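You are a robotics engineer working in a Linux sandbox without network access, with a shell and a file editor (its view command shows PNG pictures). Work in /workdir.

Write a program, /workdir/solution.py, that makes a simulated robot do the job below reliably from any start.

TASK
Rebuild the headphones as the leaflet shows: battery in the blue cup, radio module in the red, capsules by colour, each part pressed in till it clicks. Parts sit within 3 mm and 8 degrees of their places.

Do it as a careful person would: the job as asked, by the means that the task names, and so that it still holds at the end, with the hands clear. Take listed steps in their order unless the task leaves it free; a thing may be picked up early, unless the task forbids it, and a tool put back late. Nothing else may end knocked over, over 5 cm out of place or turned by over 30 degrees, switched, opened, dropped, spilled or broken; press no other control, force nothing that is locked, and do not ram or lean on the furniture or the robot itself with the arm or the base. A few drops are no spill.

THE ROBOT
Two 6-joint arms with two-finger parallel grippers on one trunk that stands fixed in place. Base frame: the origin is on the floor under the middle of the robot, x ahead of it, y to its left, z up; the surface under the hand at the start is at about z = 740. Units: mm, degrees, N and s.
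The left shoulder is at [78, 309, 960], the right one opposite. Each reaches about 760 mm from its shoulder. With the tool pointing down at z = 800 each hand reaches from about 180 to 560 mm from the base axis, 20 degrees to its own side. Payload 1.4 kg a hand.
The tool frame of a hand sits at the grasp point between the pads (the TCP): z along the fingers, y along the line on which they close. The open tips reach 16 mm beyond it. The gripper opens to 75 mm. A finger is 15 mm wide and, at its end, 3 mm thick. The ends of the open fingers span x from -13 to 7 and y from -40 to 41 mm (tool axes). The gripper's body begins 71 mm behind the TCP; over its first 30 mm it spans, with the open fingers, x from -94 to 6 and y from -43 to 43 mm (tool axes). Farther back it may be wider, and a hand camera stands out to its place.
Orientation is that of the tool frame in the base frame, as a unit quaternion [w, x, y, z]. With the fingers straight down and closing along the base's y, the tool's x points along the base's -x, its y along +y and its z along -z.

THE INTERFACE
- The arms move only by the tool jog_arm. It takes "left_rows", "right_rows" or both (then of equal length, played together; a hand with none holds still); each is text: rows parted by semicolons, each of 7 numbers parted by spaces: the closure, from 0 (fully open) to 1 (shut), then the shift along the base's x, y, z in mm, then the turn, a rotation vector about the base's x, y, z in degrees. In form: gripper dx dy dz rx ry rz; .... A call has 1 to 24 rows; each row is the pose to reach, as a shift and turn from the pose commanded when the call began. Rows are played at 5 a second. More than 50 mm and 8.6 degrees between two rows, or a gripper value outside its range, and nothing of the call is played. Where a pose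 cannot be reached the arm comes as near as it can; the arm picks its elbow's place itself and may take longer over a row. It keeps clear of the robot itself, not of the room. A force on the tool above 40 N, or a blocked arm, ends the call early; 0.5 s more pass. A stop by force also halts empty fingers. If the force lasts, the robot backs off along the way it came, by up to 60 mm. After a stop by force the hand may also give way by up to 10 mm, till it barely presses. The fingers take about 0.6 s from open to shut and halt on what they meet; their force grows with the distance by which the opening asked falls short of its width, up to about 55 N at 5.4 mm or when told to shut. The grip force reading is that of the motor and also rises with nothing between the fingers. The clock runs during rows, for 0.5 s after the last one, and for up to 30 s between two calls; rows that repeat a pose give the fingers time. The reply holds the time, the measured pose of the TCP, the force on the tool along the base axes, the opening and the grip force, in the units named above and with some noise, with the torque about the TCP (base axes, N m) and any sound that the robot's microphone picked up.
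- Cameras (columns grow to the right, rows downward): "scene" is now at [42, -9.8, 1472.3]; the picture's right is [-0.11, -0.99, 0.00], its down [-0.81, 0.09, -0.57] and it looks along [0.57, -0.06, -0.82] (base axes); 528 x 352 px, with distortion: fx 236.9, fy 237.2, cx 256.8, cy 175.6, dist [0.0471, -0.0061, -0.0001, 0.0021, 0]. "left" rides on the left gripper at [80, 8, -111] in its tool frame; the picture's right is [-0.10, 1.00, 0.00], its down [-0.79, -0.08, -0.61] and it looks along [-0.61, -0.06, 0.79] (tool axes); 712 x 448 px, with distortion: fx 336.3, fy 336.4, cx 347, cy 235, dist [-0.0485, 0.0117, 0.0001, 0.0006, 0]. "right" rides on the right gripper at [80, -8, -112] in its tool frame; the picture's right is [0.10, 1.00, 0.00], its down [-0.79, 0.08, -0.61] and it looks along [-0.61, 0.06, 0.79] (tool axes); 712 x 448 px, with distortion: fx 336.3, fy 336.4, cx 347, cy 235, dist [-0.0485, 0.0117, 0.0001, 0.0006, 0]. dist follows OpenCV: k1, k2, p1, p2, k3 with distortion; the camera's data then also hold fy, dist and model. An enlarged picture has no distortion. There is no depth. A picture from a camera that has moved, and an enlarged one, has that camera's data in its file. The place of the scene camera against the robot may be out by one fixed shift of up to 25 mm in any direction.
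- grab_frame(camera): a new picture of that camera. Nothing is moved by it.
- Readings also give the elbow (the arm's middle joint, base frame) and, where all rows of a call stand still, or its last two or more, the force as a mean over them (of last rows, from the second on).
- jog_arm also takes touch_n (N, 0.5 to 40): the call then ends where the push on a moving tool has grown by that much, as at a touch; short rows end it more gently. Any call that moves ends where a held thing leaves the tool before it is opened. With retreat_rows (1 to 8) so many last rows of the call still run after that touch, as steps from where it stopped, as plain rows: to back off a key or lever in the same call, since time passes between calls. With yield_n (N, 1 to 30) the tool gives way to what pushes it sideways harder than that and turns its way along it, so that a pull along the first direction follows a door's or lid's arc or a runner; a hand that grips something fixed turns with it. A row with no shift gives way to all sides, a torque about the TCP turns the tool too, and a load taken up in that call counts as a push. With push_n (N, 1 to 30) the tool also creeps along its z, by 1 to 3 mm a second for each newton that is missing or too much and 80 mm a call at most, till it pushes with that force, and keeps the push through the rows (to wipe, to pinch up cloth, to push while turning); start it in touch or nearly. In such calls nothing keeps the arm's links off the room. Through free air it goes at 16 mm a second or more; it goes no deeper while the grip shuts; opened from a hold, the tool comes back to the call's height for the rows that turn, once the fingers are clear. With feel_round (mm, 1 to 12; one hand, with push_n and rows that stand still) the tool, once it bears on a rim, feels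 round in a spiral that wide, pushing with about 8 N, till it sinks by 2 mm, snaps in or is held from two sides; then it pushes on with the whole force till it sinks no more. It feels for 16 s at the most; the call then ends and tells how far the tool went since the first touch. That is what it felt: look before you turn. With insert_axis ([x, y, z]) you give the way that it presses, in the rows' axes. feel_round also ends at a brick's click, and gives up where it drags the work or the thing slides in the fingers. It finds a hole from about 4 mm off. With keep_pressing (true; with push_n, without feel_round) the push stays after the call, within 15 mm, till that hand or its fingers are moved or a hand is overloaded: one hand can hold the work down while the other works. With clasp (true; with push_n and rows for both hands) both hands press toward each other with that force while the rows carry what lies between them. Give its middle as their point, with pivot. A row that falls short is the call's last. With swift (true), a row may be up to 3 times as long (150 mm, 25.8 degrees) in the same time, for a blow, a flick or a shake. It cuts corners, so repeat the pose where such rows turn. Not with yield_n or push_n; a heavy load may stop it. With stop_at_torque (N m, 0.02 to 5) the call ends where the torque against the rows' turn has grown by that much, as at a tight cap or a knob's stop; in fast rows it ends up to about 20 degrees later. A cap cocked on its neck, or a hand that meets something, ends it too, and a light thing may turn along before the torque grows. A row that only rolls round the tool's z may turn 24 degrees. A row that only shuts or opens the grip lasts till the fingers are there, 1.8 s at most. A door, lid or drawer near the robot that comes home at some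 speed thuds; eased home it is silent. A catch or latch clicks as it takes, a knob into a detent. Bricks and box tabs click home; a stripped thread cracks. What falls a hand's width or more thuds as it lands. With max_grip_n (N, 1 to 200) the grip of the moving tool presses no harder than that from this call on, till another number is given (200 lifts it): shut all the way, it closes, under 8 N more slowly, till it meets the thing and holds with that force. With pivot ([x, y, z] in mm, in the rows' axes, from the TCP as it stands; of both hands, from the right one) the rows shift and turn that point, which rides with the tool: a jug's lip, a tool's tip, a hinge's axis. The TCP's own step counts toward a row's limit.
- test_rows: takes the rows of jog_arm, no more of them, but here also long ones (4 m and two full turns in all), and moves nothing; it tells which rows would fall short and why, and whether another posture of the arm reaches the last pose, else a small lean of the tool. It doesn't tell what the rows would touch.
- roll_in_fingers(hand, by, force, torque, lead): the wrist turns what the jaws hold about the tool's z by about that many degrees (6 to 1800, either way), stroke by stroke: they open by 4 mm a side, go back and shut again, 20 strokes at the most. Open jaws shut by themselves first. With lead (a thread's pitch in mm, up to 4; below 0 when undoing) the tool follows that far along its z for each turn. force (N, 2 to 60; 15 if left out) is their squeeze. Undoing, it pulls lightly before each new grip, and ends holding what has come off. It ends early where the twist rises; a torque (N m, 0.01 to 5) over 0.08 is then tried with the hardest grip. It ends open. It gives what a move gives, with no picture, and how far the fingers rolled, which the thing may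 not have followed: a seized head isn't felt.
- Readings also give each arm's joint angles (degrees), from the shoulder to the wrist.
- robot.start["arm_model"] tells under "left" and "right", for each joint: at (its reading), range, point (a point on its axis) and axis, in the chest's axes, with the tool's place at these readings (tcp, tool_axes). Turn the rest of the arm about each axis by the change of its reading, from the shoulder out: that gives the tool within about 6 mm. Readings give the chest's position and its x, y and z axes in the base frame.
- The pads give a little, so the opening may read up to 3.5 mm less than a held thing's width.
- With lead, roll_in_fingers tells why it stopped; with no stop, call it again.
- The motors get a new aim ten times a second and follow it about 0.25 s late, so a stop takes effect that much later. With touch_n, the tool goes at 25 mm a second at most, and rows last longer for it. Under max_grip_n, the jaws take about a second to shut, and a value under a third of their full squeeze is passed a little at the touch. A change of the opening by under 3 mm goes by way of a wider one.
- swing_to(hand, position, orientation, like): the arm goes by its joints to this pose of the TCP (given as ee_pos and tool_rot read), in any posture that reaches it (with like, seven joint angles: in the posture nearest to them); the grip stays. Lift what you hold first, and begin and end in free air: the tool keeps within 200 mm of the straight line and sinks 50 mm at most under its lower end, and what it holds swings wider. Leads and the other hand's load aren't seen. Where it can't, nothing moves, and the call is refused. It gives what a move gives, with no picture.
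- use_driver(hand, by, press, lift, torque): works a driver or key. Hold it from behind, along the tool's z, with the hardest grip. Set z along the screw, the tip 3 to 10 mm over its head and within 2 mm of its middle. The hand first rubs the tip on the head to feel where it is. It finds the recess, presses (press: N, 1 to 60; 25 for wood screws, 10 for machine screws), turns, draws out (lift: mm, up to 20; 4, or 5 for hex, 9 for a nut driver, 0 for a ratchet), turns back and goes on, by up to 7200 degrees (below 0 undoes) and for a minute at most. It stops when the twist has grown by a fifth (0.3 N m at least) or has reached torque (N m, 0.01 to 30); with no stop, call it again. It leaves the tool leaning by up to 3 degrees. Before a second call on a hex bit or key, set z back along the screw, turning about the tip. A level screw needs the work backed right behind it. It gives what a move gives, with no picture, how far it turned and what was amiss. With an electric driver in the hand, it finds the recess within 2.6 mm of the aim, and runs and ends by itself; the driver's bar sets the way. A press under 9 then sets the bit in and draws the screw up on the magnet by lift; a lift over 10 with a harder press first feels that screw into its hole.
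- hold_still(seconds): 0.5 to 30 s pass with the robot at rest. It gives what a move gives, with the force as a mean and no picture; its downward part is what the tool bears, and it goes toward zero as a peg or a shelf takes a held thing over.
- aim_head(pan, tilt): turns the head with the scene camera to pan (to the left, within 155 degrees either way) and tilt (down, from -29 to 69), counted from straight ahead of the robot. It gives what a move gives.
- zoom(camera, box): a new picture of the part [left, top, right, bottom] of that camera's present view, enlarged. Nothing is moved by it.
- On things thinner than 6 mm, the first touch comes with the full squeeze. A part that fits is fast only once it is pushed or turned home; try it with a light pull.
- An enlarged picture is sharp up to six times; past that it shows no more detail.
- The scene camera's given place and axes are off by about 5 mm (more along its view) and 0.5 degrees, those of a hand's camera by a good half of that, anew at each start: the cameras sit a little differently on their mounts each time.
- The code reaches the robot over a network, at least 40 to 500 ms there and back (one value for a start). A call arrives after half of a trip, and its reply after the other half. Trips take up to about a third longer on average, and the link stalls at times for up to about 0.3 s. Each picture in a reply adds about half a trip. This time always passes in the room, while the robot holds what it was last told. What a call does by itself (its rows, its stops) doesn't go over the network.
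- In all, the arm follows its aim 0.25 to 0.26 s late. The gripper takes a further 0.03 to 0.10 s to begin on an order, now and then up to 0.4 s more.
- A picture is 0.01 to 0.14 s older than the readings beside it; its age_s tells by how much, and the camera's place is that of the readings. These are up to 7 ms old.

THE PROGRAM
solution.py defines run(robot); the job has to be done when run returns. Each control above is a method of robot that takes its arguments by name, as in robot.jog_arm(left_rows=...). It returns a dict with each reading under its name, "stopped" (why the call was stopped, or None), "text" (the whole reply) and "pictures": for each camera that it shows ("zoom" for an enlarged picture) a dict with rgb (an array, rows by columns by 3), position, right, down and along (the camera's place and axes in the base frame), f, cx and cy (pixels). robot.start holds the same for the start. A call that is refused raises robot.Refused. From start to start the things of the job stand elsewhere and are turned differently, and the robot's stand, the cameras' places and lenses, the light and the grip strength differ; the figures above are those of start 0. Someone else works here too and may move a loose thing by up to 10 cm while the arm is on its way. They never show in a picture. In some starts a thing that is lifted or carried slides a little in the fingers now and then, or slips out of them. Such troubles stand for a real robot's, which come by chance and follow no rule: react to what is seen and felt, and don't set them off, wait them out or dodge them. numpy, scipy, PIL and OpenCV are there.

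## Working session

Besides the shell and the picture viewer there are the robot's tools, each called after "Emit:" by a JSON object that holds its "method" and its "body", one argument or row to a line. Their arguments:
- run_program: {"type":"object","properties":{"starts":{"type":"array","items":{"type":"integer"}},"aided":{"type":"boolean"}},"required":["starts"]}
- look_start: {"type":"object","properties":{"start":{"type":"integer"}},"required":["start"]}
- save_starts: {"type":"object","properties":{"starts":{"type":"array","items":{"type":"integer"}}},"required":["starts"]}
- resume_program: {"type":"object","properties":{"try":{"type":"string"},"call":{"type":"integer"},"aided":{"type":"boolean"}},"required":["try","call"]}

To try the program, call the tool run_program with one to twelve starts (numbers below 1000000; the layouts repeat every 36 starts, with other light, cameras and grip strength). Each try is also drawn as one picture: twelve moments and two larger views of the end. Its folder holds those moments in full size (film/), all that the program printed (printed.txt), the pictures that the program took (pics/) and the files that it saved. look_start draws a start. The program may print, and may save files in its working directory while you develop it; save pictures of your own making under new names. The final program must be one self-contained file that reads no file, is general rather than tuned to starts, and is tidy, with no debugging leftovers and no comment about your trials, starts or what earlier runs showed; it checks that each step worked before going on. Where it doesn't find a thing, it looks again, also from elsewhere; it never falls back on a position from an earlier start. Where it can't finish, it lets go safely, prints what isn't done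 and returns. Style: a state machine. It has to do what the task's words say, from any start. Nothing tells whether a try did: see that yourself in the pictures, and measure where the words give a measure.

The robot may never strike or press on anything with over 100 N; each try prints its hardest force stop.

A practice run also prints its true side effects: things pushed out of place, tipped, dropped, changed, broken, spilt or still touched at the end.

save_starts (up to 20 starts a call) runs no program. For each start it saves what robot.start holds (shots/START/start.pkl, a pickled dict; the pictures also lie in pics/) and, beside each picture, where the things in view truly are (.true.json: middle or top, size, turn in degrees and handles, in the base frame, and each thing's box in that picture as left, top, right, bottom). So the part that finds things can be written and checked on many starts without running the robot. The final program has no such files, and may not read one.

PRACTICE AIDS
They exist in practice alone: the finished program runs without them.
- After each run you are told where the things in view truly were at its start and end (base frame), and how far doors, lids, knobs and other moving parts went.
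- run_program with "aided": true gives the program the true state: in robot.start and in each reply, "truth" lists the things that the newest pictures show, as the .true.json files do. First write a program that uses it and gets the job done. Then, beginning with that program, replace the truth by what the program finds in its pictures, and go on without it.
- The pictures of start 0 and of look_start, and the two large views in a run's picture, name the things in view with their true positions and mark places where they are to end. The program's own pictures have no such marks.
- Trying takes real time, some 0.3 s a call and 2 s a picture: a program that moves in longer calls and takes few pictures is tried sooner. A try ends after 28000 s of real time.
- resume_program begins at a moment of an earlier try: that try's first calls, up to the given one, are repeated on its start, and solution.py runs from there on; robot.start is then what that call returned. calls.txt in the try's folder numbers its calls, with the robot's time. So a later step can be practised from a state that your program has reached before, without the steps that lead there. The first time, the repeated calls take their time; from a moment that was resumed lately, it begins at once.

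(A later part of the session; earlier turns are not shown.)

```bash
cd /workdir; grep -v "^  #\|travel \[" runs/040_start61/log.txt | cut -c1-170 | sed -n '12,125p'
```

```text
STATE calibrate real 29
    mount True [-0.99  2.75 -1.16 -0.01 -0.04  0.02]
    confirm frame True share 0.84 n 322 chi 6 [12.2 19.9 10.   6.5 -1.4  0.3] at [512.   25.9 740. ] -87.4
    confirm frame True share 0.84 n 349 chi 6 [-0.1 -3.2  0.1 -0.2 -0.6  0.1] at [511.5  28.1 740. ] -87.4
    confirm frame True share 0.88 n 353 chi 4 [-1.6 -2.1  0.2 -0.1 -0.1 -0.1] at [511.6  29.7 740. ] -87.4
    mount True [ 1.21 -0.7  -3.34 -0.22 -0.23  0.09]
    confirm frame True share 0.79 n 349 chi 10 [ 10.5  15.  -12.   -2.5  -3.9   1. ] at [521.4  34.4 740. ] -87.3
    confirm frame True share 0.68 n 289 chi 5 [-2.8  1.9  1.8  0.1  0.   0.3] at [522.4  33.9 740. ] -87.4
    confirm frame True share 0.81 n 328 chi 5 [-0.6  1.6  2.4  0.3 -0.4 -0. ] at [523.2  34.4 740. ] -87.4
STATE plan real 93
STATE approach real 93 left battery 22 pitch 10 blue 
    confirm battery True share 1.00 n 72 chi 4 [ 0.7 -2.8  1.2 -0.1 -0.1  0.4] at [379.5 177.4 740. ] -91.7
    around baffle ring False at [488.6 272.7 740. ] -0.6 cpu 0.0
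    around blue capsule False at [393.3 258.9 740. ] 2.3 cpu 0.1
    confirm battery True share 0.99 n 71 chi 2 [ 0.3 -0.5  0.1  0.  -0.1  0.3] at [379.5 177.1 740. ] -91.5
    around baffle ring False at [488.4 272.5 740. ] -0.6 cpu 0.0
    around blue capsule False at [393.1 258.8 740. ] 2.3 cpu 0.1
STATE grasp real 113
STATE lift real 116
    held True share 1.00 n 38 change [ 0.6  0.   0.2 -0.   0.1 -0.2] vs nominal [ 1.6  0.  -2.2 -0.   0.1 -0.2]
STATE carry real 122
STATE align real 127
    confirm frame True share 0.81 n 244 chi 3 [-0.2  1.6 -0.   0.  -0.   0.3] at [522.9  32.9 740. ] -87.2
STATE align real 135
    confirm frame True share 0.78 n 219 chi 2 [-0.6  0.4 -0.5 -0.1 -0.   0.2] at [522.9  32.9 740. ] -87.2
STATE insert real 139
        rest [ 1.1  0.9 -9.9 -0.   0.3  0. ] lag [-5.4  0.7  1.6]
        rest [ 0.1  1.4 -9.2  0.   0.3  0. ] lag [-5.  -0.3  3. ]
        rest [ 0.9  1.1 -6.5 -0.   0.1  0.1] lag [-5.7 -0.5  2.2]
        rest [ 1.1  0.8 -4.1 -0.1  0.   0.2] lag [-6.1 -0.1  1.8]
        rest [ 0.3  1.  -2.1 -0.1  0.2  0.2] lag [-5.9 -0.6  1.9]
        rest [-0.1  0.5 -1.3 -0.   0.3  0.1] lag [-5.7 -0.7  3.1]
        rest [-0.2  0.5  0.5 -0.   0.3  0.1] lag [-6.3 -2.5  3.3]
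STATE release real 147
STATE inspect real 152
    confirm frame True share 0.84 n 304 chi 2 [0.3 0.7 0.5 0.1 0.1 0.1] at [523.4  32.6 740. ] -87.1
    CLICKED True off [0.1 0 0 0 0 0]
    TRUTH bare headphone frame [584.0, 36.0, 753.0] -87.0 0 [740.0, 766.0] [ 0. 56. 13.]
    TRUTH headphone battery [525.0, 96.0, 751.0] 93.0 0 [744.0, 757.0] [-63.    0.2  11. ]
STATE plan real 155
STATE approach real 155 right radio module 22 pitch 26 red 
    confirm radio module True share 0.86 n 62 chi 0 [ 0.5 -0.   0.5 -0.1 -0.1  0.2] at [387.9 -80.1 740. ] 50.2
    around red capsule False at [ 357.4 -210.8  740. ] 0.9 cpu 0.2
    confirm radio module True share 0.89 n 64 chi 2 [-0.2  0.9 -0.2  0.  -0.1  0.1] at [387.4 -79.9 740. ] 50.2
    around baffle ring False at [394.1  38.8 740. ] 0.5 cpu 0.0
    around red capsule False at [ 357.  -210.6  740. ] 0.8 cpu 0.1
STATE grasp real 173
STATE lift real 177
    held True share 0.86 n 36 change [ 0.2  0.1  0.   0.1  0.3 -0. ] vs nominal [ 1.5  0.1 -0.8  0.1  0.3 -0. ]
STATE carry real 182
    NOTE travel failed [16.5  2.9 25.1  1.9 -3.2 -0.2]
STATE put_back real 187
STATE carry real 187
STATE set_down real 192
STATE review real 205
    confirm radio module True share 0.90 n 65 chi 0 [ 0.3  0.4  0.  -0.  -0.1  0.3] at [401.3 -75.2 740. ] 50.7
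STATE plan real 207
STATE approach real 207 right radio module 34 pitch 19 red 
    confirm radio module True share 0.75 n 54 chi 7 [-0.3 -3.5  0.4 -0.1 -0.  -0.2] at [401.8 -76.4 740. ] 50.6
    around ear pad False at [ 577.5 -167.7  740. ] -4.7 cpu 0.1
    around baffle ring False at [394.2  37.9 740. ] 0.4 cpu 0.0
    confirm radio module True share 0.64 n 46 chi 1 [ 0.5  1.2 -0.1  0.   0.   0.1] at [401.9 -75.9 740. ] 50.5
    around ear pad False at [ 577.4 -167.5  740. ] -4.7 cpu 0.1
    around baffle ring False at [394.1  38.1 740. ] 0.3 cpu 0.0
    around cushion False at [ 433.5 -163.5  740. ] -50.5 cpu 0.5
STATE grasp real 221
STATE lift real 225
    held True share 0.62 n 30 change [ 0.8  0.   0.1 -0.  -0.   0.1] vs nominal [ 0.8  0.  -2.3 -0.  -0.   0.1]
STATE carry real 230
STATE align real 236
    confirm frame False share 0.09 n 35 chi -1 [ 1.2  2.2  0.4 -0.1 -0.1 -0.1] at [523.1  32.3 740. ] -87.2
    confirm frame True share 0.85 n 336 chi 3 [  6.8 -12.6  -2.6   0.   -0.1  -0. ] at [513.6  26.5 740. ] -87.6
STATE carry real 239
STATE align real 242
    confirm frame False share 0.12 n 47 chi -1 [-4.  -1.2 -0.1  0.2 -0.3 -0.3] at [513.6  26.5 740. ] -87.6
    confirm frame True share 0.78 n 292 chi 3 [-6.1 11.9  2.4 -0.1  0.   0. ] at [522.9  31.9 740. ] -87.3
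STATE carry real 247
    NOTE travel failed [11.5  4.9 25.2  1.7 -3.4 -0.3]
STATE put_back real 250
STATE carry real 250
STATE set_down real 256
STATE review real 270
    confirm radio module True share 0.71 n 51 chi 0 [-0.1 -0.1  0.1  0.   0.  -0.2] at [402.4 -76.1 740. ] 50.7
STATE plan real 273
STATE approach real 273 left radio module 34 pitch 32 red 
    confirm radio module True share 0.58 n 42 chi 7 [-3.9 -0.6  0.8 -0.1  0.3  0.1] at [401.8 -77.1 740. ] 50.8
    around ear pad False at [ 577.2 -167.3  740. ] -4.7 cpu 0.1
    around baffle ring False at [394.1  38.5 740. ] 0.1 cpu 0.1
    confirm radio module True share 0.50 n 36 chi 2 [-1.1 -0.   0.1 -0.   0.  -0. ] at [402.2 -76.6 740. ] 50.8
    around ear pad False at [ 577.2 -167.3  740. ] -4.7 cpu 0.1
    around baffle ring False at [394.1  38.5 740. ] -0.1 cpu 0.0
    around cushion False at [ 433.2 -163.2  740. ] -50.6 cpu 0.5
STATE grasp real 297
STATE lift real 302
    held True share 0.57 n 27 change [-0.2 -0.  -0.  -0.   0.   0.1] vs nominal [-2.5 -0.  -1.9 -0.   0.   0.1]
STATE carry real 307
STATE align real 312
    confirm frame True share 0.72 n 263 chi 3 [ 0.5 -1.3 -0.   0.1  0.1  0.3] at [522.5  32.  740. ] -87.3
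STATE align real 319
    confirm frame True share 0.68 n 233 chi 4 [ 0.7  0.3 -0.4  0.  -0.  -0. ] at [522.7  31.9 740. ] -87.3
STATE insert real 322
        rest [ 0.2 -0.2 -8.2  0.   0.2 -0.1] lag [0.2 0.1 0.1]
        rest [ 0.8 -0.7 -5.7 -0.2 -0.  -0.3] lag [-0.6  0.4 -0.5]
        rest [ 0.5 -0.8 -2.6 -0.2 -0.1 -0.2] lag [-0.6  1.2 -1.7]
        rest [-0.  -0.7 -1.1 -0.2 -0.  -0.2] lag [-0.8  1.1 -1.1]
        rest [-1.1  0.  -1.  -0.2  0.1 -0.3] lag [0.4 0.8 0.9]
        rest [-1.4  0.5 -0.4 -0.1  0.1 -0.3] lag [ 0.1 -1.2  2.3]
        rest [-2.   0.9 -0.1 -0.1  0.2 -0.3] lag [ 2.7 -0.4  4.1]
STATE release real 331
STATE inspect real 337
    CLICKED False off [0.1 0 0 0 0 0]
    TRUTH bare headphone frame [584.0, 36.0, 753.0] -87.0 0 [740.0, 766.0] [ 0. 56. 13.]
    TRUTH radio module [532.0, -30.0, 761.0] -87.0 0 [754.0, 767.0] [63.2  0.6 21. ]
STATE review real 337
```

```bash
cd /workdir; ls; wc -l src/*.py; cat dev/build.py; cat dev/devsol.sh
```

```text
__pycache__
a.png
b.png
dev
fallback1.py
final_candidate1.py
final_candidate2.py
pics
runs
shots
solution.py
src
src_bak1
src_bak2
src_bak3
src_bak4
src_bak5
src_bak6
src_bak7
src_bak8
src_bak9
start0
  106 src/a_head.py
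  110 src/b_shapes.py
  283 src/c_vision.py
  360 src/d_arm.py
  385 src/e_things.py
  263 src/f_plan.py
  407 src/g_job.py
 1914 total
"""concatenates src into solution.py"""
import glob
s=''.join(open(f).read() for f in sorted(glob.glob('/workdir/src/[a-z]_*.py')))
open('/workdir/solution.py','w').write(s)
print(len(s.split('\n')),'lines')
cat > /workdir/solution.py <<'F'
import sys; sys.path.insert(0,'/workdir/dev')
import devjob
def run(robot): devjob.main(robot)
F
```

```bash
cd /workdir; cat src/g_job.py
```

```text
# ---------------------------------------------------------------------------- the job

VANTAGE = pose((45, 0, -105))
GRIPPED = np.array([1.5, 0.7, 0.5, 0.7, 0.7, 1.5])
SLID = np.array([3.0, 0.7, 3.0, 2.0, 3.0, 2.0])
TOUCHED = np.array([2.0, 2.0, 0, 0, 0, 1.5])
SET_DOWN = np.array([6, 6, 0.05, 0.05, 0.05, 6])
RELEASE_PLAY = 14.0
PLANS_PER_STEP, SCANS_PER_STEP, MISSES_PER_STEP = 20, 4, 11
MOVES_PER_GRIP, PRESSES_PER_GRIP = 16, 2


class Job:
    """The state machine. Each state is a method that returns the next state, or None at the end."""

    def __init__(self, robot):
        self.link, self.belief = Link(robot), Belief()
        self.head = Head(self.link, self.belief)
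        self.arms = {side: Arm(self.link, side, self.belief) for side in SIDES}
        self.world = World(self.belief)
        self.planner = Planner(self.world)
        self.steps = [step for stage in STAGES for step in stage]
        self.arm = self.move = self.held = self.gripped = self.imprint = self.target = None
        self.plans = self.scans = self.misses = self.moves = self.presses = self.clicks_before = 0
        self.surveyed = False

    # ------------------------------------------------------------------------ helpers

    def use(self, side):
        """Makes one arm the working one, with the other out of the way."""
        for arm in self.arms.values():
            if arm.side != side:
                arm.park()
        self.arm = self.arms[side]

    def survey(self):
        for arm in self.arms.values():
            arm.park()
        self.world.survey(self.head, self.head.shoot())

    def view(self, point, sides=tuple(SIDES), yaws=None, turn=0, detail=None):
        """Takes a hand's picture of a point on the table, along one of the yaws or turn off the arm's line."""
        options = []
        for side in sides:
            line_of_arm = np.degrees(np.arctan2(*(point - shoulder(side))[1::-1]))
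            for yaw, pitch, back in product(yaws or [line_of_arm + turn], (5, 15, 25), (0, 40, 80, 120)):
                tool = tool_pose(point, yaw, pitch) @ VANTAGE @ pose((back, 0, 0))
                tool[2, 3] = max(tool[2, 3], TABLE + 100)
                options.append((reach_costs(side, tool) + pitch / 25 + back / 40, side, tool))
        cost, side, tool = min(options, key=lambda option: option[0])
        if not np.isfinite(cost):
            return None
        self.use(side)
        self.arm.closure = 0.0
        self.arm.travel(tool)
        return self.arm.shoot(detail)

    def missing(self):
        """A thing to look for before going on, or None. One that is not needed yet gets a single scan."""
        frame, parts, kind = self.world.frame, self.world.parts, self.steps[0].kind
        lost = [thing for thing in [frame] + parts if not thing.found]
        at_hand = any(part.found and part.kind is kind for part in parts)
        needed = [thing for thing in lost if thing is frame or thing.kind is kind and not at_hand]
        return next(iter(needed if needed or self.scans else lost), None)

    def see_held(self, shot, spreads):
        """Finds how the part sits in the fingers, within spreads of where it sat. Returns how well it shows."""
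        shape, expected = self.move.thing.kind.shape, inverse(self.arm.mount) @ self.held
        axes = in_axes(self.held) @ carried(self.held[:3, 3] - (0, 0, TIP - 5))
        spread = axes @ np.diag(spreads ** 2) @ axes.T
        steps = self.world.random.multivariate_normal(np.zeros(6), spread, 20 if spreads is SLID else 0)
        starts = [expected] + [expected @ pose(step[:3], step[3:]) for step in steps]
        fit = shot.best_fit(shape, starts, 3 * spreads[0], expected, spread)
        if fit.good(0.45, 12):
            self.held = self.arm.mount @ fit.pose
        self.imprint = Imprint(shot, shape, inverse(self.arm.mount) @ self.held)
        return fit.share

    def sits_well(self, shot):
        """Whether the part has stayed in the fingers, or slid only a little. Hides what is behind it."""
        if not self.imprint.is_in(shot) and self.see_held(shot, SLID) < 0.55:
            return False
        shot.covers.append(apply(inverse(self.arm.mount) @ self.held, self.move.thing.kind.hull()))
        slide = twist(self.held @ inverse(self.gripped))
        return norm(slide[:3]) < 5 and norm(slide[3:]) < 7

    def holding(self):
        return -5 < self.arm.opening - self.move.width < 4

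    def clicked(self):
        return self.move.step is not None and self.link.clicks > self.clicks_before

    def destination(self, frame):
        """The tool's pose that puts the held part at its goal, with the frame at this pose."""
        move = self.move
        goal = frame @ move.goal if move.step else move.goal
        if not move.thing.kind.period:
            goal = goal @ pose(turn=(0, 0, -yaw_of(inverse(move.hold @ self.held))))
        return goal @ inverse(self.held)

    def let_go(self):
        """Opens the fingers, still bearing down a little, and takes them straight up."""
        arm = self.arm
        if arm.lag > 14:
            arm.shift((0, 0, arm.lag - 12, 0, 0, 0), 8)
        arm.set_opening(max(arm.opening, min(self.move.opening, self.move.width + RELEASE_PLAY)))
        arm.go(raised(arm.tool, HOVER), 10)
        self.held = None

    def press_down(self):
        """Lowers the tool to its target, feels round if it is held up, and presses till the part clicks."""
        arm, spirals = self.arm, [3.5, 5.5, 7.5, 9.0]
        self.belief.loosen(self.world.frame.slots, TOUCHED)
        for _ in range(40):
            rest = gap(arm.tool, self.target)
            held_up = arm.lag > (10 if rest[2] < -0.5 else 18)
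            if self.clicked() or rest[2] > 8 or arm.lag > (26 if spirals or rest[2] > -2.5 else FREE_LAG):
                break
            if held_up and spirals:
                moved = arm.shift([*rest[:2], 0, 0, 0, 0]) and (self.clicked() or arm.stir(spirals.pop(0)))
            else:
                moved = arm.shift([*(0.6 * rest[:2] * (arm.lag < 6)), -max(2, arm.lag / 4), 0, 0, 0])
            if not moved:
                break

    def foot_height(self, tool):
        """How far the lowest point of the held part is over the table, with the tool at this pose."""
        return apply(tool @ self.held, self.move.thing.kind.hull())[:, 2].min() - TABLE

    def fail(self, tool):
        """Makes the planner avoid this pose of the working hand."""
        self.planner.failures[self.arm.side].append(tool)

    # ------------------------------------------------------------------------ states: finding

    def set_up(self):
        """Finds the things with the scene camera."""
        for pan, tilt in ((0, 57), (20, 50), (-20, 50)):
            self.link.call("aim_head", pan=pan, tilt=tilt)
            self.survey()
            if self.world.frame.found:
                self.world.mark_ground()
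                return self.calibrate
        return self.give_up

    def calibrate(self):
        """Each hand looks at the frame from three sides, which shows the errors of its arm."""
        world = self.world
        for side in SIDES:
            measured = False
            for turn in (0, 45, -45):
                shot = self.view(apply(world.frame.pose, (0, 40, 15)), [side], turn=turn)
                if shot:
                    measured = measured or self.arm.measure_mount(shot)
                    world.confirm(self.arm, shot, world.frame)
                    world.glance(self.arm, shot, world.frame)
        return self.plan

    def plan(self):
        if not self.steps:
            return self.finish
        self.plans += 1
        if self.plans > PLANS_PER_STEP or self.scans > SCANS_PER_STEP or self.misses > MISSES_PER_STEP:
            return self.give_up
        if self.missing():
            return self.scan if self.surveyed else self.hunt
        if self.steps[0].kind is CUSHION and not self.world.parts[0].oriented:
            return self.find_slot
        self.world.mark_ground()
        self.move = self.planner.next_move(self.steps)
        if not self.move:
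            self.planner.forget_failures()
        return self.approach if self.move else self.hunt

    def hunt(self):
        """Looks over the whole table with the scene camera."""
        self.survey()
        self.surveyed = True
        return self.plan

    def scan(self):
        """Looks for the missing thing with the hands' cameras: where it was last, then all over the table."""
        world, thing = self.world, self.missing()
        last = thing.pose[:2, 3]
        limits = zip(world.ground.min(0) - (20, 0), world.ground.max(0) - (30, 0))
        grid = np.array(list(product(*(np.linspace(low, high, int((high - low) / 150) + 2) for low, high in limits))))
        self.surveyed, self.scans = False, self.scans + 1
        for spot, turn in [(last, 0), (last, 45)] + [(spot, 0) for spot in grid[np.argsort(norm(grid - last))]]:
            shot = self.view(np.append(spot, TABLE + 15), turn=turn)
            if shot and world.seek(self.arm, shot, thing, spot):
                break
        return self.plan

    def find_slot(self):
        """Looks at an end of the cushion to learn on which side its slot lies."""
        cushion = self.world.parts[0]
        middle, yaw = apply(cushion.pose, (0, 0, 13)), yaw_of(cushion.pose)
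        shot = self.view(middle, yaws=[yaw + turn for turn in (0, 180, 20, -20, 160, -160)], detail=middle)
        if shot and self.world.look(self.arm, shot, cushion):
            self.world.orient(self.arm, shot, cushion)
        return self.plan

    # ------------------------------------------------------------------------ states: taking

    def approach(self):
        """Brings the open hand over the thing, and from there just over its top."""
        move, thing = self.move, self.move.thing
        self.use(move.side)
        arm, planned = self.arm, thing.pose
        arm.closure = 1 - move.opening / FULL_OPENING
        if not arm.travel(raised(planned @ move.hold, HOVER)):
            self.fail(planned @ move.hold)
            return self.plan
        for low in (True, False):
            shot = arm.shoot()
            if not self.world.look(arm, shot, thing):
                self.fail(planned @ move.hold)
                return self.plan
            self.surveyed = False
            moved = gap(planned, thing.pose)
            if self.world.look_around(arm, shot, thing) or norm(moved[:2]) > 15 or abs(moved[5]) > 10:
                return self.plan
            if low:
                arm.go(raised(thing.pose @ move.hold, 23))
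        return self.grasp

    def grasp(self):
        """Lowers the fingers round the thing, or into it, and shuts them."""
        arm, move = self.arm, self.move
        self.target = grip = move.thing.pose @ move.hold
        self.moves, self.presses, self.clicks_before = 0, 0, self.link.clicks
        rest = arm.settle(grip)
        if norm(rest[:2]) < 4 and abs(rest[2]) < 5 or not move.width and norm(rest[:3]) < 10:
            arm.set_opening(0)
            if self.holding():
                self.held = inverse(move.hold)
                self.held[[0, 2], 3] = (inverse(arm.tool) @ move.thing.pose)[[0, 2], 3]
                if not self.clicked():
                    return self.drag if move.thing is self.world.frame or not move.width else self.lift
        if self.clicked():
            return self.release
        self.fail(grip)
        self.let_go()
        return self.plan

    def drag(self):
        """Slides the thing over the table."""
        arm, move, world = self.arm, self.move, self.world
        middle = pose((0, 56, 0))
        path = between(move.thing.pose @ middle, move.goal @ middle) @ inverse(middle)
        touched = min(world.done, key=lambda step: norm(step.seat[:3, 3] - move.hold[:3, 3]), default=None)
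        arm.play([arm.reading_for(raised(place @ move.hold, -2 if move.width else 0)) for place in path], (8, 2.5))
        move.thing.put(level(arm.tool @ self.held), SET_DOWN)
        self.let_go()
        if self.link.clicks < self.clicks_before and touched:
            world.part_from(touched)
            self.steps.insert(0, touched)
        return self.review

    def review(self):
        """Looks where the thing that was let go has come to lie."""
        self.world.look(self.arm, self.arm.shoot(), self.move.thing)
        return self.plan

    def lift(self):
        """Lifts the part a little, and looks how it sits in the fingers."""
        self.move.thing.found = False
        self.arm.go(raised(self.arm.tool, 20), 6)
        if not self.holding():
            return self.recover
        share = self.see_held(self.arm.shoot(), SLID if self.move.thing.aloft else GRIPPED)
        self.gripped = self.held
        return self.carry if share > 0.3 else self.put_back

    def carry(self):
        """Takes the part over its goal, just clear of the others."""
        self.moves += 1
        if self.moves > MOVES_PER_GRIP + 5:
            return self.give_up
        height = self.world.obstacles()[:, 3].max(initial=TABLE + self.world.frame.kind.height) + 20 - TABLE
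        self.target = self.destination(self.world.frame.pose)
        rise = height - self.foot_height(self.target)
        arrived = self.arm.travel(raised(self.target, min(rise, HOVER)), self.target[2, 3] + rise)
        if not self.holding():
            return self.recover
        if not arrived:
            return self.put_back
        return self.align if self.move.step else self.set_down

    # ------------------------------------------------------------------------ states: placing

    def align(self):
        """Brings the part just over its seat, as the hand's camera sees both."""
        arm, world, frame = self.arm, self.world, self.world.frame
        if not self.holding():
            return self.recover
        self.moves += 1
        shot = arm.shoot()
        if self.moves > MOVES_PER_GRIP or not (self.sits_well(shot) and world.look(arm, shot, frame)):
            return self.put_back
        self.target = self.destination(arm.tool @ arm.mount @ frame.sighting)
        above = raised(self.target, self.move.thing.kind.entry + 5)
        rest = gap(arm.tool, above)
        if norm(rest[:2]) < 2.5 and abs(rest[2]) < 4 and norm(rest[3:]) < 1.5:
            return self.insert
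        if norm(rest[:2]) > 15 or norm(rest[3:]) > 6:
            return self.carry if np.isfinite(reach_costs(arm.side, above)) else self.put_back
        if norm(rest[:2]) > 5:
            arm.shift(rest * (1, 1, 0, 1, 1, 1), 8)
        elif arm.settle(above, 1.5)[2] < -4 and arm.blocked:
            return self.withdraw
        return self.align

    def insert(self):
        """Presses the part in till it clicks."""
        self.press_down()
        return self.release if self.clicked() else self.withdraw

    def withdraw(self):
        """Lifts a part that has not gone in, to aim it anew."""
        arm = self.arm
        self.presses, self.misses = self.presses + 1, self.misses + 1
        arm.play([arm.read], (8, 3))
        if self.clicked():
            return self.release
        if not self.holding():
            return self.recover
        arm.go(raised(arm.tool, max(self.move.thing.kind.entry + gap(arm.tool, self.target)[2], 0) + 12), 4)
        return self.align if self.presses < PRESSES_PER_GRIP else self.put_back

    def release(self):
        """Presses a part that has clicked a little further, and lets it go."""
        if self.arm.lag < 10:
            self.arm.shift((0, 0, -3, 0, 0, 0))
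        self.let_go()
        return self.inspect

    def inspect(self):
        """Checks that the catch has not given again. If it has, the part lies loose on its seat."""
        world, part = self.world, self.move.thing
        if not self.clicked():
            self.fail(self.target)
            part.put(world.frame.pose @ self.move.goal, ON_SEAT)
            return self.review
        world.join(self.steps.pop(0), part)
        self.plans = self.scans = self.misses = 0
        self.belief.loosen(world.frame.slots, TOUCHED)
        world.confirm(self.arm, self.arm.shoot(), world.frame)
        return self.plan

    def put_back(self):
        """Gives up this grip, and lays the part on the table to take it anew."""
        if not self.holding():
            return self.recover
        self.fail(self.destination(self.world.frame.pose))
        self.move = self.planner.lay_aside(self.move)
        return self.carry

    def set_down(self):
        """Lowers the part onto the table. If it meets something else, another place is tried."""
        arm = self.arm
        arm.go(raised(arm.tool, 25 - self.foot_height(arm.tool)), 6)
        if arm.lower(self.target[2, 3] - 1.5) > 12 and self.holding():
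            return self.put_back
        self.move.thing.put(level(arm.tool @ self.held), SET_DOWN)
        self.let_go()
        return self.review

    def recover(self):
        """The part has left the fingers, and is looked for under the hand."""
        if self.clicked():
            return self.release
        thing = self.move.thing
        print(f"The {thing.kind.name} has left the fingers and is looked for.")
        thing.put(level(self.arm.tool @ self.held), ON_TABLE)
        thing.found = thing.oriented = False
        self.let_go()
        self.surveyed = True
        return self.plan

    # ------------------------------------------------------------------------ states: ending

    def finish(self):
        for arm in self.arms.values():
            arm.park()
        print("The headphones are rebuilt.")

    def give_up(self):
        if self.held is not None:
            self.arm.lower(self.arm.tool[2, 3] - self.foot_height(self.arm.tool))
            self.let_go()
        for arm in self.arms.values():
            arm.park()
        print("Not done:", ", ".join(f"{step.kind.name} ({step.cup or 'band'})" for step in self.steps))


def run(robot):
    job = Job(robot)
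    state = job.set_up
    while state:
        try:
            state = state()
        except robot.Refused as refusal:
            print("The robot refused a call:", refusal)
            state = None if state == job.give_up else job.give_up
```

```bash
cd /workdir; cat src/e_things.py
```

```text
# ---------------------------------------------------------------------------- things

@dataclass
class Grip:
    """Where the fingers meet a thing, in its frame: their tips go no lower than z."""
    x: float
    y: float
    z: float
    yaw: float
    width: float
    cost: float = 0.0

    def tool(self, pitch):
        rise = 5 * (np.cos(np.radians(pitch)) + np.sin(np.radians(abs(pitch))))
        return tool_pose((self.x, self.y, self.z + rise), self.yaw, pitch) @ pose((0, 0, 5 - TIP))


@dataclass(eq=False)
class Kind:
    """What is known of a sort of thing.

    marks: ring-shaped patches to spot it by, as (colour, height, inner radius, outer radius,
        radius at which the surroundings begin, x)
    period: the turn after which it looks the same, 0 if it is round
    posts: (x, y, radius, top) of upright cylinders that contain it
    entry: how far it goes in from the first touch of its seat
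    holes: (x, radius, lowest z) of hollows that a finger can hook into
    """
    name: str
    shape: Shape
    marks: list
    period: float
    posts: list
    grips: list
    entry: float = 0.0
    holes: list = field(default_factory=list)

    @property
    def height(self):
        return max(post[3] for post in self.posts)

    def hull(self):
        return np.vstack([lathe((radius, 0), (radius, top)) + (x, y, 0) for x, y, radius, top in self.posts])

    def turns(self):
        """The turns about its own z that change nothing."""
        return np.array([pose(turn=(0, 0, yaw)) for yaw in np.arange(0, 360, self.period or 20)])


def module_kind(name, colour, height):
    return Kind(name, Shape(bodies=[(block(33.9, 22, height, 1.6), colour)]), [(colour, 9, 0, 16, 24, 0)], 180,
                [(x, 0, 14, 13) for x in (-8, 8)], [Grip(0, 0, 3, 0, 22), Grip(0, 0, 5.8, 90, 34, 1.5)], 5)


def capsule_kind(colour):
    shape = Shape([circle(15.5, 17, "not " + colour, 40)], [(lathe((20.8, 8.3), (20.8, 16.3), (20.1, 17)), colour)],
                  [(0, 0, 0, 19.5, 8.2, 16.4)])
    return Kind(colour + " capsule", shape, [(colour, 14, 15, 22, 26, 0)], 0, [(0, 0, 21, 17)],
                [Grip(0, 0, 10, 0, 41)], 8.2)


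BATTERY = module_kind("battery", "yellow", 13.3)
RADIO = module_kind("radio module", "green", 10.9)
CAPSULES = {colour: capsule_kind(colour) for colour in ("blue", "red")}
RING = Kind("baffle ring",
            Shape([circle(37, 13.8, "light", 64), circle(29.8, 13.8, "dark")], [], [(0, 0, 16.5, 24.2, 13.5, 15.8)],
                  [circle(41.9, 13.4, "light"), circle(24.2, 16.2, "light", 40), circle(16.5, 15.6, "dark", 40)]),
            [("light", 13.5, 30, 37, 40, 0)], 0, [(0, 0, 42, 16)],
            [Grip(0, y, 7.5, 0, 27.5) for y in (-28.3, 28.3)], 4, [(0, 16, 5)])
PAD = Kind("ear pad",
           Shape([circle(26.4, 0, "light")], [(lathe((46, 3.9), (46, 19.1), (42.9, 24.2), (38, 26)), "dark")],
                 [(0, 0, 27.5, 45, 4, 19), (0, 0, 29, 40, 0, 24.5)]),
           [("dark", 13, 0, 45, 53, 0)], 0, [(0, 0, 46, 26)],
           [Grip(0, y, 13, 0, 20.2) for y in (-35.8, 35.8)], 2.3, [(0, 27, 10)])
SLOT = 5.7
CUSHION = Kind("cushion", Shape(bodies=[(block(72, 23, 27.1, 4.5), "brown")]), [("brown", 14, 0, 14, 41, 0)], 360,
               [(x, 0, 15, 27) for x in (-26, -9, 9, 26)], [Grip(0, 0, 9, yaw, 22.8) for yaw in (0, 180)], 24)

CUP_X = {"blue": -63.0, "red": 63.0}
BAND = np.array([(63.5, 66), (69.8, 80.6), (74.4, 93), (75.2, 105.5), (72.8, 118), (68.9, 130.6), (61, 142),
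                 (48.8, 149.6), (41, 150), (34, 150), (0, 150)])
BAND_TOP = 22.0


@dataclass(eq=False)
class Step:
    """A part and its place in the frame."""
    kind: Kind
    cup: str
    z: float

    @property
    def seat(self):
        return pose((CUP_X[self.cup], 0, self.z) if self.cup else (0, BAND[-1, 1] - SLOT, self.z))


STAGES = [[Step(BATTERY, "blue", 4), Step(RADIO, "red", 4)],
          [Step(RING, cup, 22) for cup in CUP_X],
          [Step(CAPSULES[cup], cup, 29.6) for cup in CUP_X],
          [Step(PAD, cup, 35.5) for cup in CUP_X],
          [Step(CUSHION, "", 2)]]


def frame_kind(done):
    """The frame with the parts of these steps in it."""
    kind = Kind("frame", Shape(), [], 360, [], [])
    for sign in (1, -1):
        path = np.column_stack([BAND * (sign, 1), np.full(len(BAND), BAND_TOP)])
        for start, end in zip(path, path[1:]):
            side = unit(np.cross(end - start, UP))
            kind.shape.edges += [line(start + 1.5 * way, end + 1.5 * way, way, "light", int(norm(end - start) / 4))
                                 for way in (side, -side)]
            kind.posts += [(*point[:2], 8, 26) for point in (start, (start + end) / 2)]
        kind.posts.append((63 * sign, 54, 14, 22))
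        kind.grips += [Grip(75 * sign, 104, 9, yaw, 3) for yaw in (90, -90)]
    for cup, x in CUP_X.items():
        shape = Shape([circle(42, 17.1, cup, 40, UP), circle(42, 9.2, cup, 40, -UP)], tubes=[(0, 0, 37.9, 42, 0, 26)])
        stack = [step for step in done if step.cup == cup and step.kind.period == 0]
        if stack:
            top, z = stack[-1].kind, stack[-1].z
            for step in stack:
                shape.rims.clear()
                shape += step.kind.shape.moved(0, 0, step.z)
        else:
            top, z = Kind("cup", shape, [("light", 26, 37, 43, 46, 0)], 0, [(0, 0, 42, 26)],
                          [Grip(0, y, 15, 0, 4) for y in (-40, 40)], holes=[(0, 37, 19)]), 0
            shape += Shape([circle(42, 26, "light"), circle(38, 26, "dark"), circle(37.4, 4, cup)])
        kind.shape += shape.moved(x, 0, 0)
        kind.marks += [(colour, height + z, *radii, x) for colour, height, *radii, _ in top.marks]
        kind.posts += [(x, 0, radius, height + step.z) for step in stack for _, _, radius, height in step.kind.posts]
        kind.posts.append((x, 0, 42, 26))
        kind.holes += [(x, radius, floor + z) for _, radius, floor in top.holes]
        for grip in top.grips:
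            for turn in top.turns():
                spot = apply(turn, (grip.x, grip.y, 0)) + (x, 0, 0)
                if abs(spot[0] - x) > 28 or spot[1] < 20:
                    kind.grips.append(Grip(*spot[:2], grip.z + z, yaw_of(turn), grip.width, 4.0 if stack else 0.0))
    return kind


class Thing:
    """A thing in the room. Its pose is an anchor and a correction that the filter keeps.

    sighting: its pose in the camera, by the latest picture of it alone
    """

    def __init__(self, kind, belief):
        self.kind, self.belief = kind, belief
        self.slots = belief.add(np.zeros(6))
        self.anchor, self.sighting = flat(500, 0), None
        self.found = self.seen_before = self.oriented = False

    @property
    def pose(self):
        return nudged(self.anchor, self.belief.mean[self.slots])

    @property
    def aloft(self):
        """Whether it lies on, or leans against, another thing."""
        return self.pose[2, 3] > TABLE + 1

    def put(self, placed, spreads):
        self.anchor, self.found, self.seen_before = placed, True, True
        self.belief.loosen(self.slots, spreads, keep=0)

    def posts(self, placed=None):
        """Its posts in the room, here or at each of a stack of poses."""
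        posts = np.array(self.kind.posts, float)
        tops = apply(self.pose if placed is None else placed, posts[:, [0, 1, 3]])
        return np.insert(tops, 2, posts[:, 2], axis=-1)


def level(placed):
    return flat(*placed[:2, 3], yaw_of(placed))


def spacing(posts, others):
    """The least gap, seen from above, between posts (or each set of a stack) and other posts."""
    if not len(others):
        return np.full(posts.shape[:-2], 99.0)
    return (norm(posts[..., None, :2] - others[:, :2]) - posts[..., None, 2] - others[:, 2]).min((-1, -2))


ON_TABLE = np.array([40, 40, 0.05, 0.05, 0.05, 40])
ON_SEAT = np.array([2.0, 2.0, 1.5, 2.0, 2.0, 2.0])
ALOFT = np.array([15.0, 15.0, 15.0, 15.0, 15.0, 15.0])
BUMPED = np.array([8.0, 8.0, 0, 0, 0, 4.0])
ASTRAY = np.array([4.0, 4.0, 4.0, 1.5, 1.5, 1.5])
MODEL_ERROR = np.diag([0.15] * 6) ** 2
LEANS = [pose(turn=(0, 0, way)) @ pose(turn=(tilt, 0, 0)) @ pose(turn=(0, 0, -way))
         for tilt, step in ((0, 360), (14, 60), (28, 30), (42, 24)) for way in range(0, 360, step)]


class World:
    """The things of the job, and the ways of finding them in pictures."""

    def __init__(self, belief):
        self.belief = belief
        self.done = []
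        self.frame = Thing(frame_kind([]), belief)
        self.parts = [Thing(step.kind, belief) for stage in STAGES for step in stage]
        self.random = np.random.default_rng(0)
        self.ground = np.zeros((0, 2))

    def things(self):
        return [thing for thing in [self.frame] + self.parts if thing.found]

    def obstacles(self, *but):
        return np.vstack([thing.posts() for thing in self.things() if thing not in but] + [np.zeros((0, 4))])

    def mark_ground(self):
        """Whatever lies between the things as they stand now is table."""
        rims = [apply(thing.pose, thing.kind.hull())[:, :2] for thing in self.things()]
        self.ground = hull_of(np.vstack(rims + [self.ground]))

    def join(self, step, part):
        self.done.append(step)
        self.parts.remove(part)
        self.frame.kind = frame_kind(self.done)

    def part_from(self, step):
        """Takes a step back: its part lies loose on its seat."""
        self.done.remove(step)
        self.frame.kind = frame_kind(self.done)
        self.parts.append(Thing(step.kind, self.belief))
        self.parts[-1].put(self.frame.pose @ step.seat, ON_SEAT)

    def expect(self, eye, thing):
        """The thing's pose in the camera, and which errors it depends on in what way."""
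        camera, gradient = eye.camera()
        placed = thing.pose
        gradient = in_axes(placed) @ np.hstack([-carried(placed[:3, 3] - camera[:3, 3]) @ gradient, np.eye(6)])
        return inverse(camera) @ placed, np.concatenate([eye.slots, thing.slots]), gradient

    def surprise(self, eye, thing, fit):
        """The squared distance of the fit from what was expected, in standard deviations."""
        expected, slots, gradient = self.expect(eye, thing)
        miss = twist(inverse(expected) @ fit.pose)
        spread = self.belief.spread(slots, gradient) + MODEL_ERROR
        return miss @ np.linalg.solve(np.eye(6) + fit.information @ spread, fit.information @ miss)

    def learn(self, eye, thing, fit):
        expected, slots, gradient = self.expect(eye, thing)
        pull = fit.information @ twist(inverse(expected) @ fit.pose) + fit.pull
        damping = np.linalg.inv(np.eye(6) + fit.information @ MODEL_ERROR)
        self.belief.update(slots, gradient, damping @ fit.information, damping @ pull)
        thing.sighting = fit.pose

    def confirm(self, eye, shot, thing, share=0.5):
        """Looks for the thing where it is expected, and learns from it if it is there."""
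        expected, slots, gradient = self.expect(eye, thing)
        spread = self.belief.spread(slots, gradient) + 4 * MODEL_ERROR
        if not thing.kind.period:
            spread[5], spread[:, 5], spread[5, 5] = 0, 0, 0.01
        doubt = np.sqrt(np.diag(spread))
        starts = [expected]
        if doubt[2] > 2 or (doubt[5] > 1.5 and thing.kind.period):
            starts += [expected @ pose(step[:3], step[3:])
                       for step in self.random.multivariate_normal(np.zeros(6), spread, 12) * (0, 0, 1, 1, 1, 1)]
        fit = shot.best_fit(thing.kind.shape, starts, np.clip(3 * max(doubt[:2]), 3, 45), expected, spread)
        if not fit.good(share) or self.surprise(eye, thing, fit) > 30:
            return False
        self.learn(eye, thing, fit)
        return True

    def search(self, eye, shot, thing, middle, reach, share=0.55):
        """Looks for the thing on the table within reach of middle. That share of all its edges has to show."""
        kind, (camera, gradient) = thing.kind, eye.camera()
        others = [other.pose[:2, 3] for other in self.things() if other is not thing and other is not self.frame]
        if self.frame.found and thing is not self.frame:
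            others += [apply(self.frame.pose, (x, 0, 0))[:2] for x in CUP_X.values()]
        turns = np.arange(-kind.period / 2, kind.period / 2, 4 if thing is self.frame else 12)
        yaws = yaw_of(thing.pose) + (turns if kind.period else np.zeros(1))
        drift = self.belief.spread(eye.slots, carried(thing.pose[:3, 3] - camera[:3, 3]) @ gradient)
        spread = np.diag(np.diag(drift) + ON_TABLE ** 2) + 4 * MODEL_ERROR
        groups = []
        for *mark, x in kind.marks:
            spots = [spot for spot in shot.spots(camera, mark, middle, reach)
                     if within_reach(spot) and all(norm(spot - other) > 25 for other in others)]
            groups += [[inverse(camera) @ flat(*spot, yaw) @ pose((-x, 0, 0)) for yaw in yaws]
                       for spot in spots[:3 if thing is self.frame else 10]]
        fits = [fit for fit in shot.ranked_fits(kind.shape, groups, 7.5 if thing is self.frame else 16.5, spread)
                if all(norm((camera @ fit.pose)[:2, 3] - other) > 20 for other in others)]
        if not fits or fits[0].count < share * kind.shape.count(fits[0].pose):
            return False
        thing.put(level(camera @ fits[0].pose), ON_TABLE)
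        thing.oriented = False
        self.learn(eye, thing, fits[0])
        return True

    def search_aloft(self, eye, shot, part, middle, reach):
        """Looks for a part that has fallen onto another thing, at any height and slant."""
        kind, camera = part.kind, eye.camera()[0]
        colour, height, *radii, _ = kind.marks[0]
        twins = [apply(placed, (0, 0, height)) for placed in
                 [other.pose for other in self.things() if other.kind is kind and other is not part]
                 + [self.frame.pose @ step.seat for step in self.done if step.kind is kind]]
        turns = [pose(turn=(0, 0, yaw)) for yaw in range(0, 180 if kind.period else 1, 20)]
        starts = []
        for rise in (10, 24, 38, 52):
            spots = [np.append(spot, TABLE + rise + height)
                     for spot in shot.spots(camera, (colour, height + rise, *radii), middle, reach)]
            spots = [spot for spot in spots if all(norm(spot - twin) > 25 for twin in twins)]
            starts += [inverse(camera) @ pose(spot) @ lean @ turn @ pose((0, 0, -height))
                       for spot, lean, turn in product(spots[:2 if kind.period else 6], LEANS, turns)]
        if not starts:
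            return False
        spread = np.diag(ALOFT * (1, 1, 1, 1, 1, bool(kind.period)) + 0.1) ** 2
        fit = shot.best_fit(kind.shape, starts, 9, None, spread)
        for _ in range(2):
            steps = self.random.normal(size=(30, 6)) * (0, 0, 4, 4, 4, 6)
            starts = [fit.pose @ pose(step[:3], step[3:]) for step in steps]
            fit = max(fit, shot.best_fit(kind.shape, starts, 4.5, None, spread), key=lambda fit: fit.score)
        placed = camera @ fit.pose
        if (fit.count < 0.65 * kind.shape.count(fit.pose) or not TABLE + 3 < placed[2, 3] < TABLE + 70
                or spacing(part.posts(placed), self.obstacles(part)) > 8
                or any(norm(apply(placed, (0, 0, height)) - twin) < 12 for twin in twins)):
            return False
        part.put(placed, ALOFT)
        self.learn(eye, part, fit)
        return True

    def seek(self, eye, shot, thing, middle):
        """Looks for a lost thing near middle. Unless it plainly lies flat, it may lie on another."""
        return (self.search(eye, shot, thing, middle, 130, 0.85)
                or thing is not self.frame and self.search_aloft(eye, shot, thing, middle, 130)
                or self.search(eye, shot, thing, middle, 130)
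                or self.search(eye, shot, thing, middle, 240, 0.7))

    def look(self, eye, shot, thing):
        """Finds the thing where it was, a little off there, or anywhere near."""
        thing.found = self.confirm(eye, shot, thing)
        if not thing.found:
            covariance = self.belief.covariance.copy()
            self.belief.loosen(eye.slots[-6:], ASTRAY)
            self.belief.loosen(thing.slots, BUMPED)
            thing.found = self.confirm(eye, shot, thing, 0.65)
            if not thing.found:
                self.belief.covariance = covariance
                thing.found = self.search(eye, shot, thing, thing.pose[:2, 3], 130)
        return thing.found

    def glance(self, eye, shot, *but):
        """Learns from the other things that happen to be in view."""
        for thing in self.things():
            if thing not in but and shot.shows(self.expect(eye, thing)[0]):
                self.confirm(eye, shot, thing, 0.7)

    def look_around(self, eye, shot, middle):
        """Checks the parts that are, or may have come, near the thing in the middle. True if one has moved."""
        spot, unseen, moved = middle.pose[:2, 3], [], False
        for thing in self.things():
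            shown = shot.shows(self.expect(eye, thing)[0])
            if thing is not middle and not (shown and self.confirm(eye, shot, thing, 0.7)) and thing is not self.frame:
                unseen.insert(0 if shown else len(unseen), thing)
        for thing in unseen:
            before = thing.pose
            if spacing(thing.posts(), middle.posts()) < 150 and self.search(eye, shot, thing, spot, 110, 0.65):
                moved |= norm(gap(before, thing.pose)[:2]) > 8
        return moved

    def survey(self, eye, shot):
        """Finds every thing anew."""
        things = [self.frame] + self.parts
        for thing in things:
            thing.found = thing.seen_before and self.confirm(eye, shot, thing)
        for thing in things:
            if not thing.found and thing.seen_before:
                self.search(eye, shot, thing, thing.pose[:2, 3], 140)
        for thing in things:
            if not thing.found:
                self.search(eye, shot, thing, self.frame.pose[:2, 3], 430)

    def orient(self, eye, shot, cushion):
        """Tells the cushion's sides apart by the dark slot in the end that faces the camera."""
        placed, view = self.expect(eye, cushion)[0], shot.views[-1]
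        end = 36 * np.sign(inverse(placed)[0, 3])
        patch = np.array(list(product([end], (SLOT - 0.8, SLOT, SLOT + 0.8), range(6, 17, 2))))
        sides = view.project(apply(placed, np.array([patch, patch * (1, -1, 1)]).reshape(-1, 3))).reshape(2, -1, 2)
        light = view.sample(np.array(["light", "light"]), sides).mean(1)
        cushion.oriented = abs(light[0] - light[1]) > 0.04
        if light[0] > light[1]:
            cushion.anchor = cushion.anchor @ pose(turn=(0, 0, 180))
```

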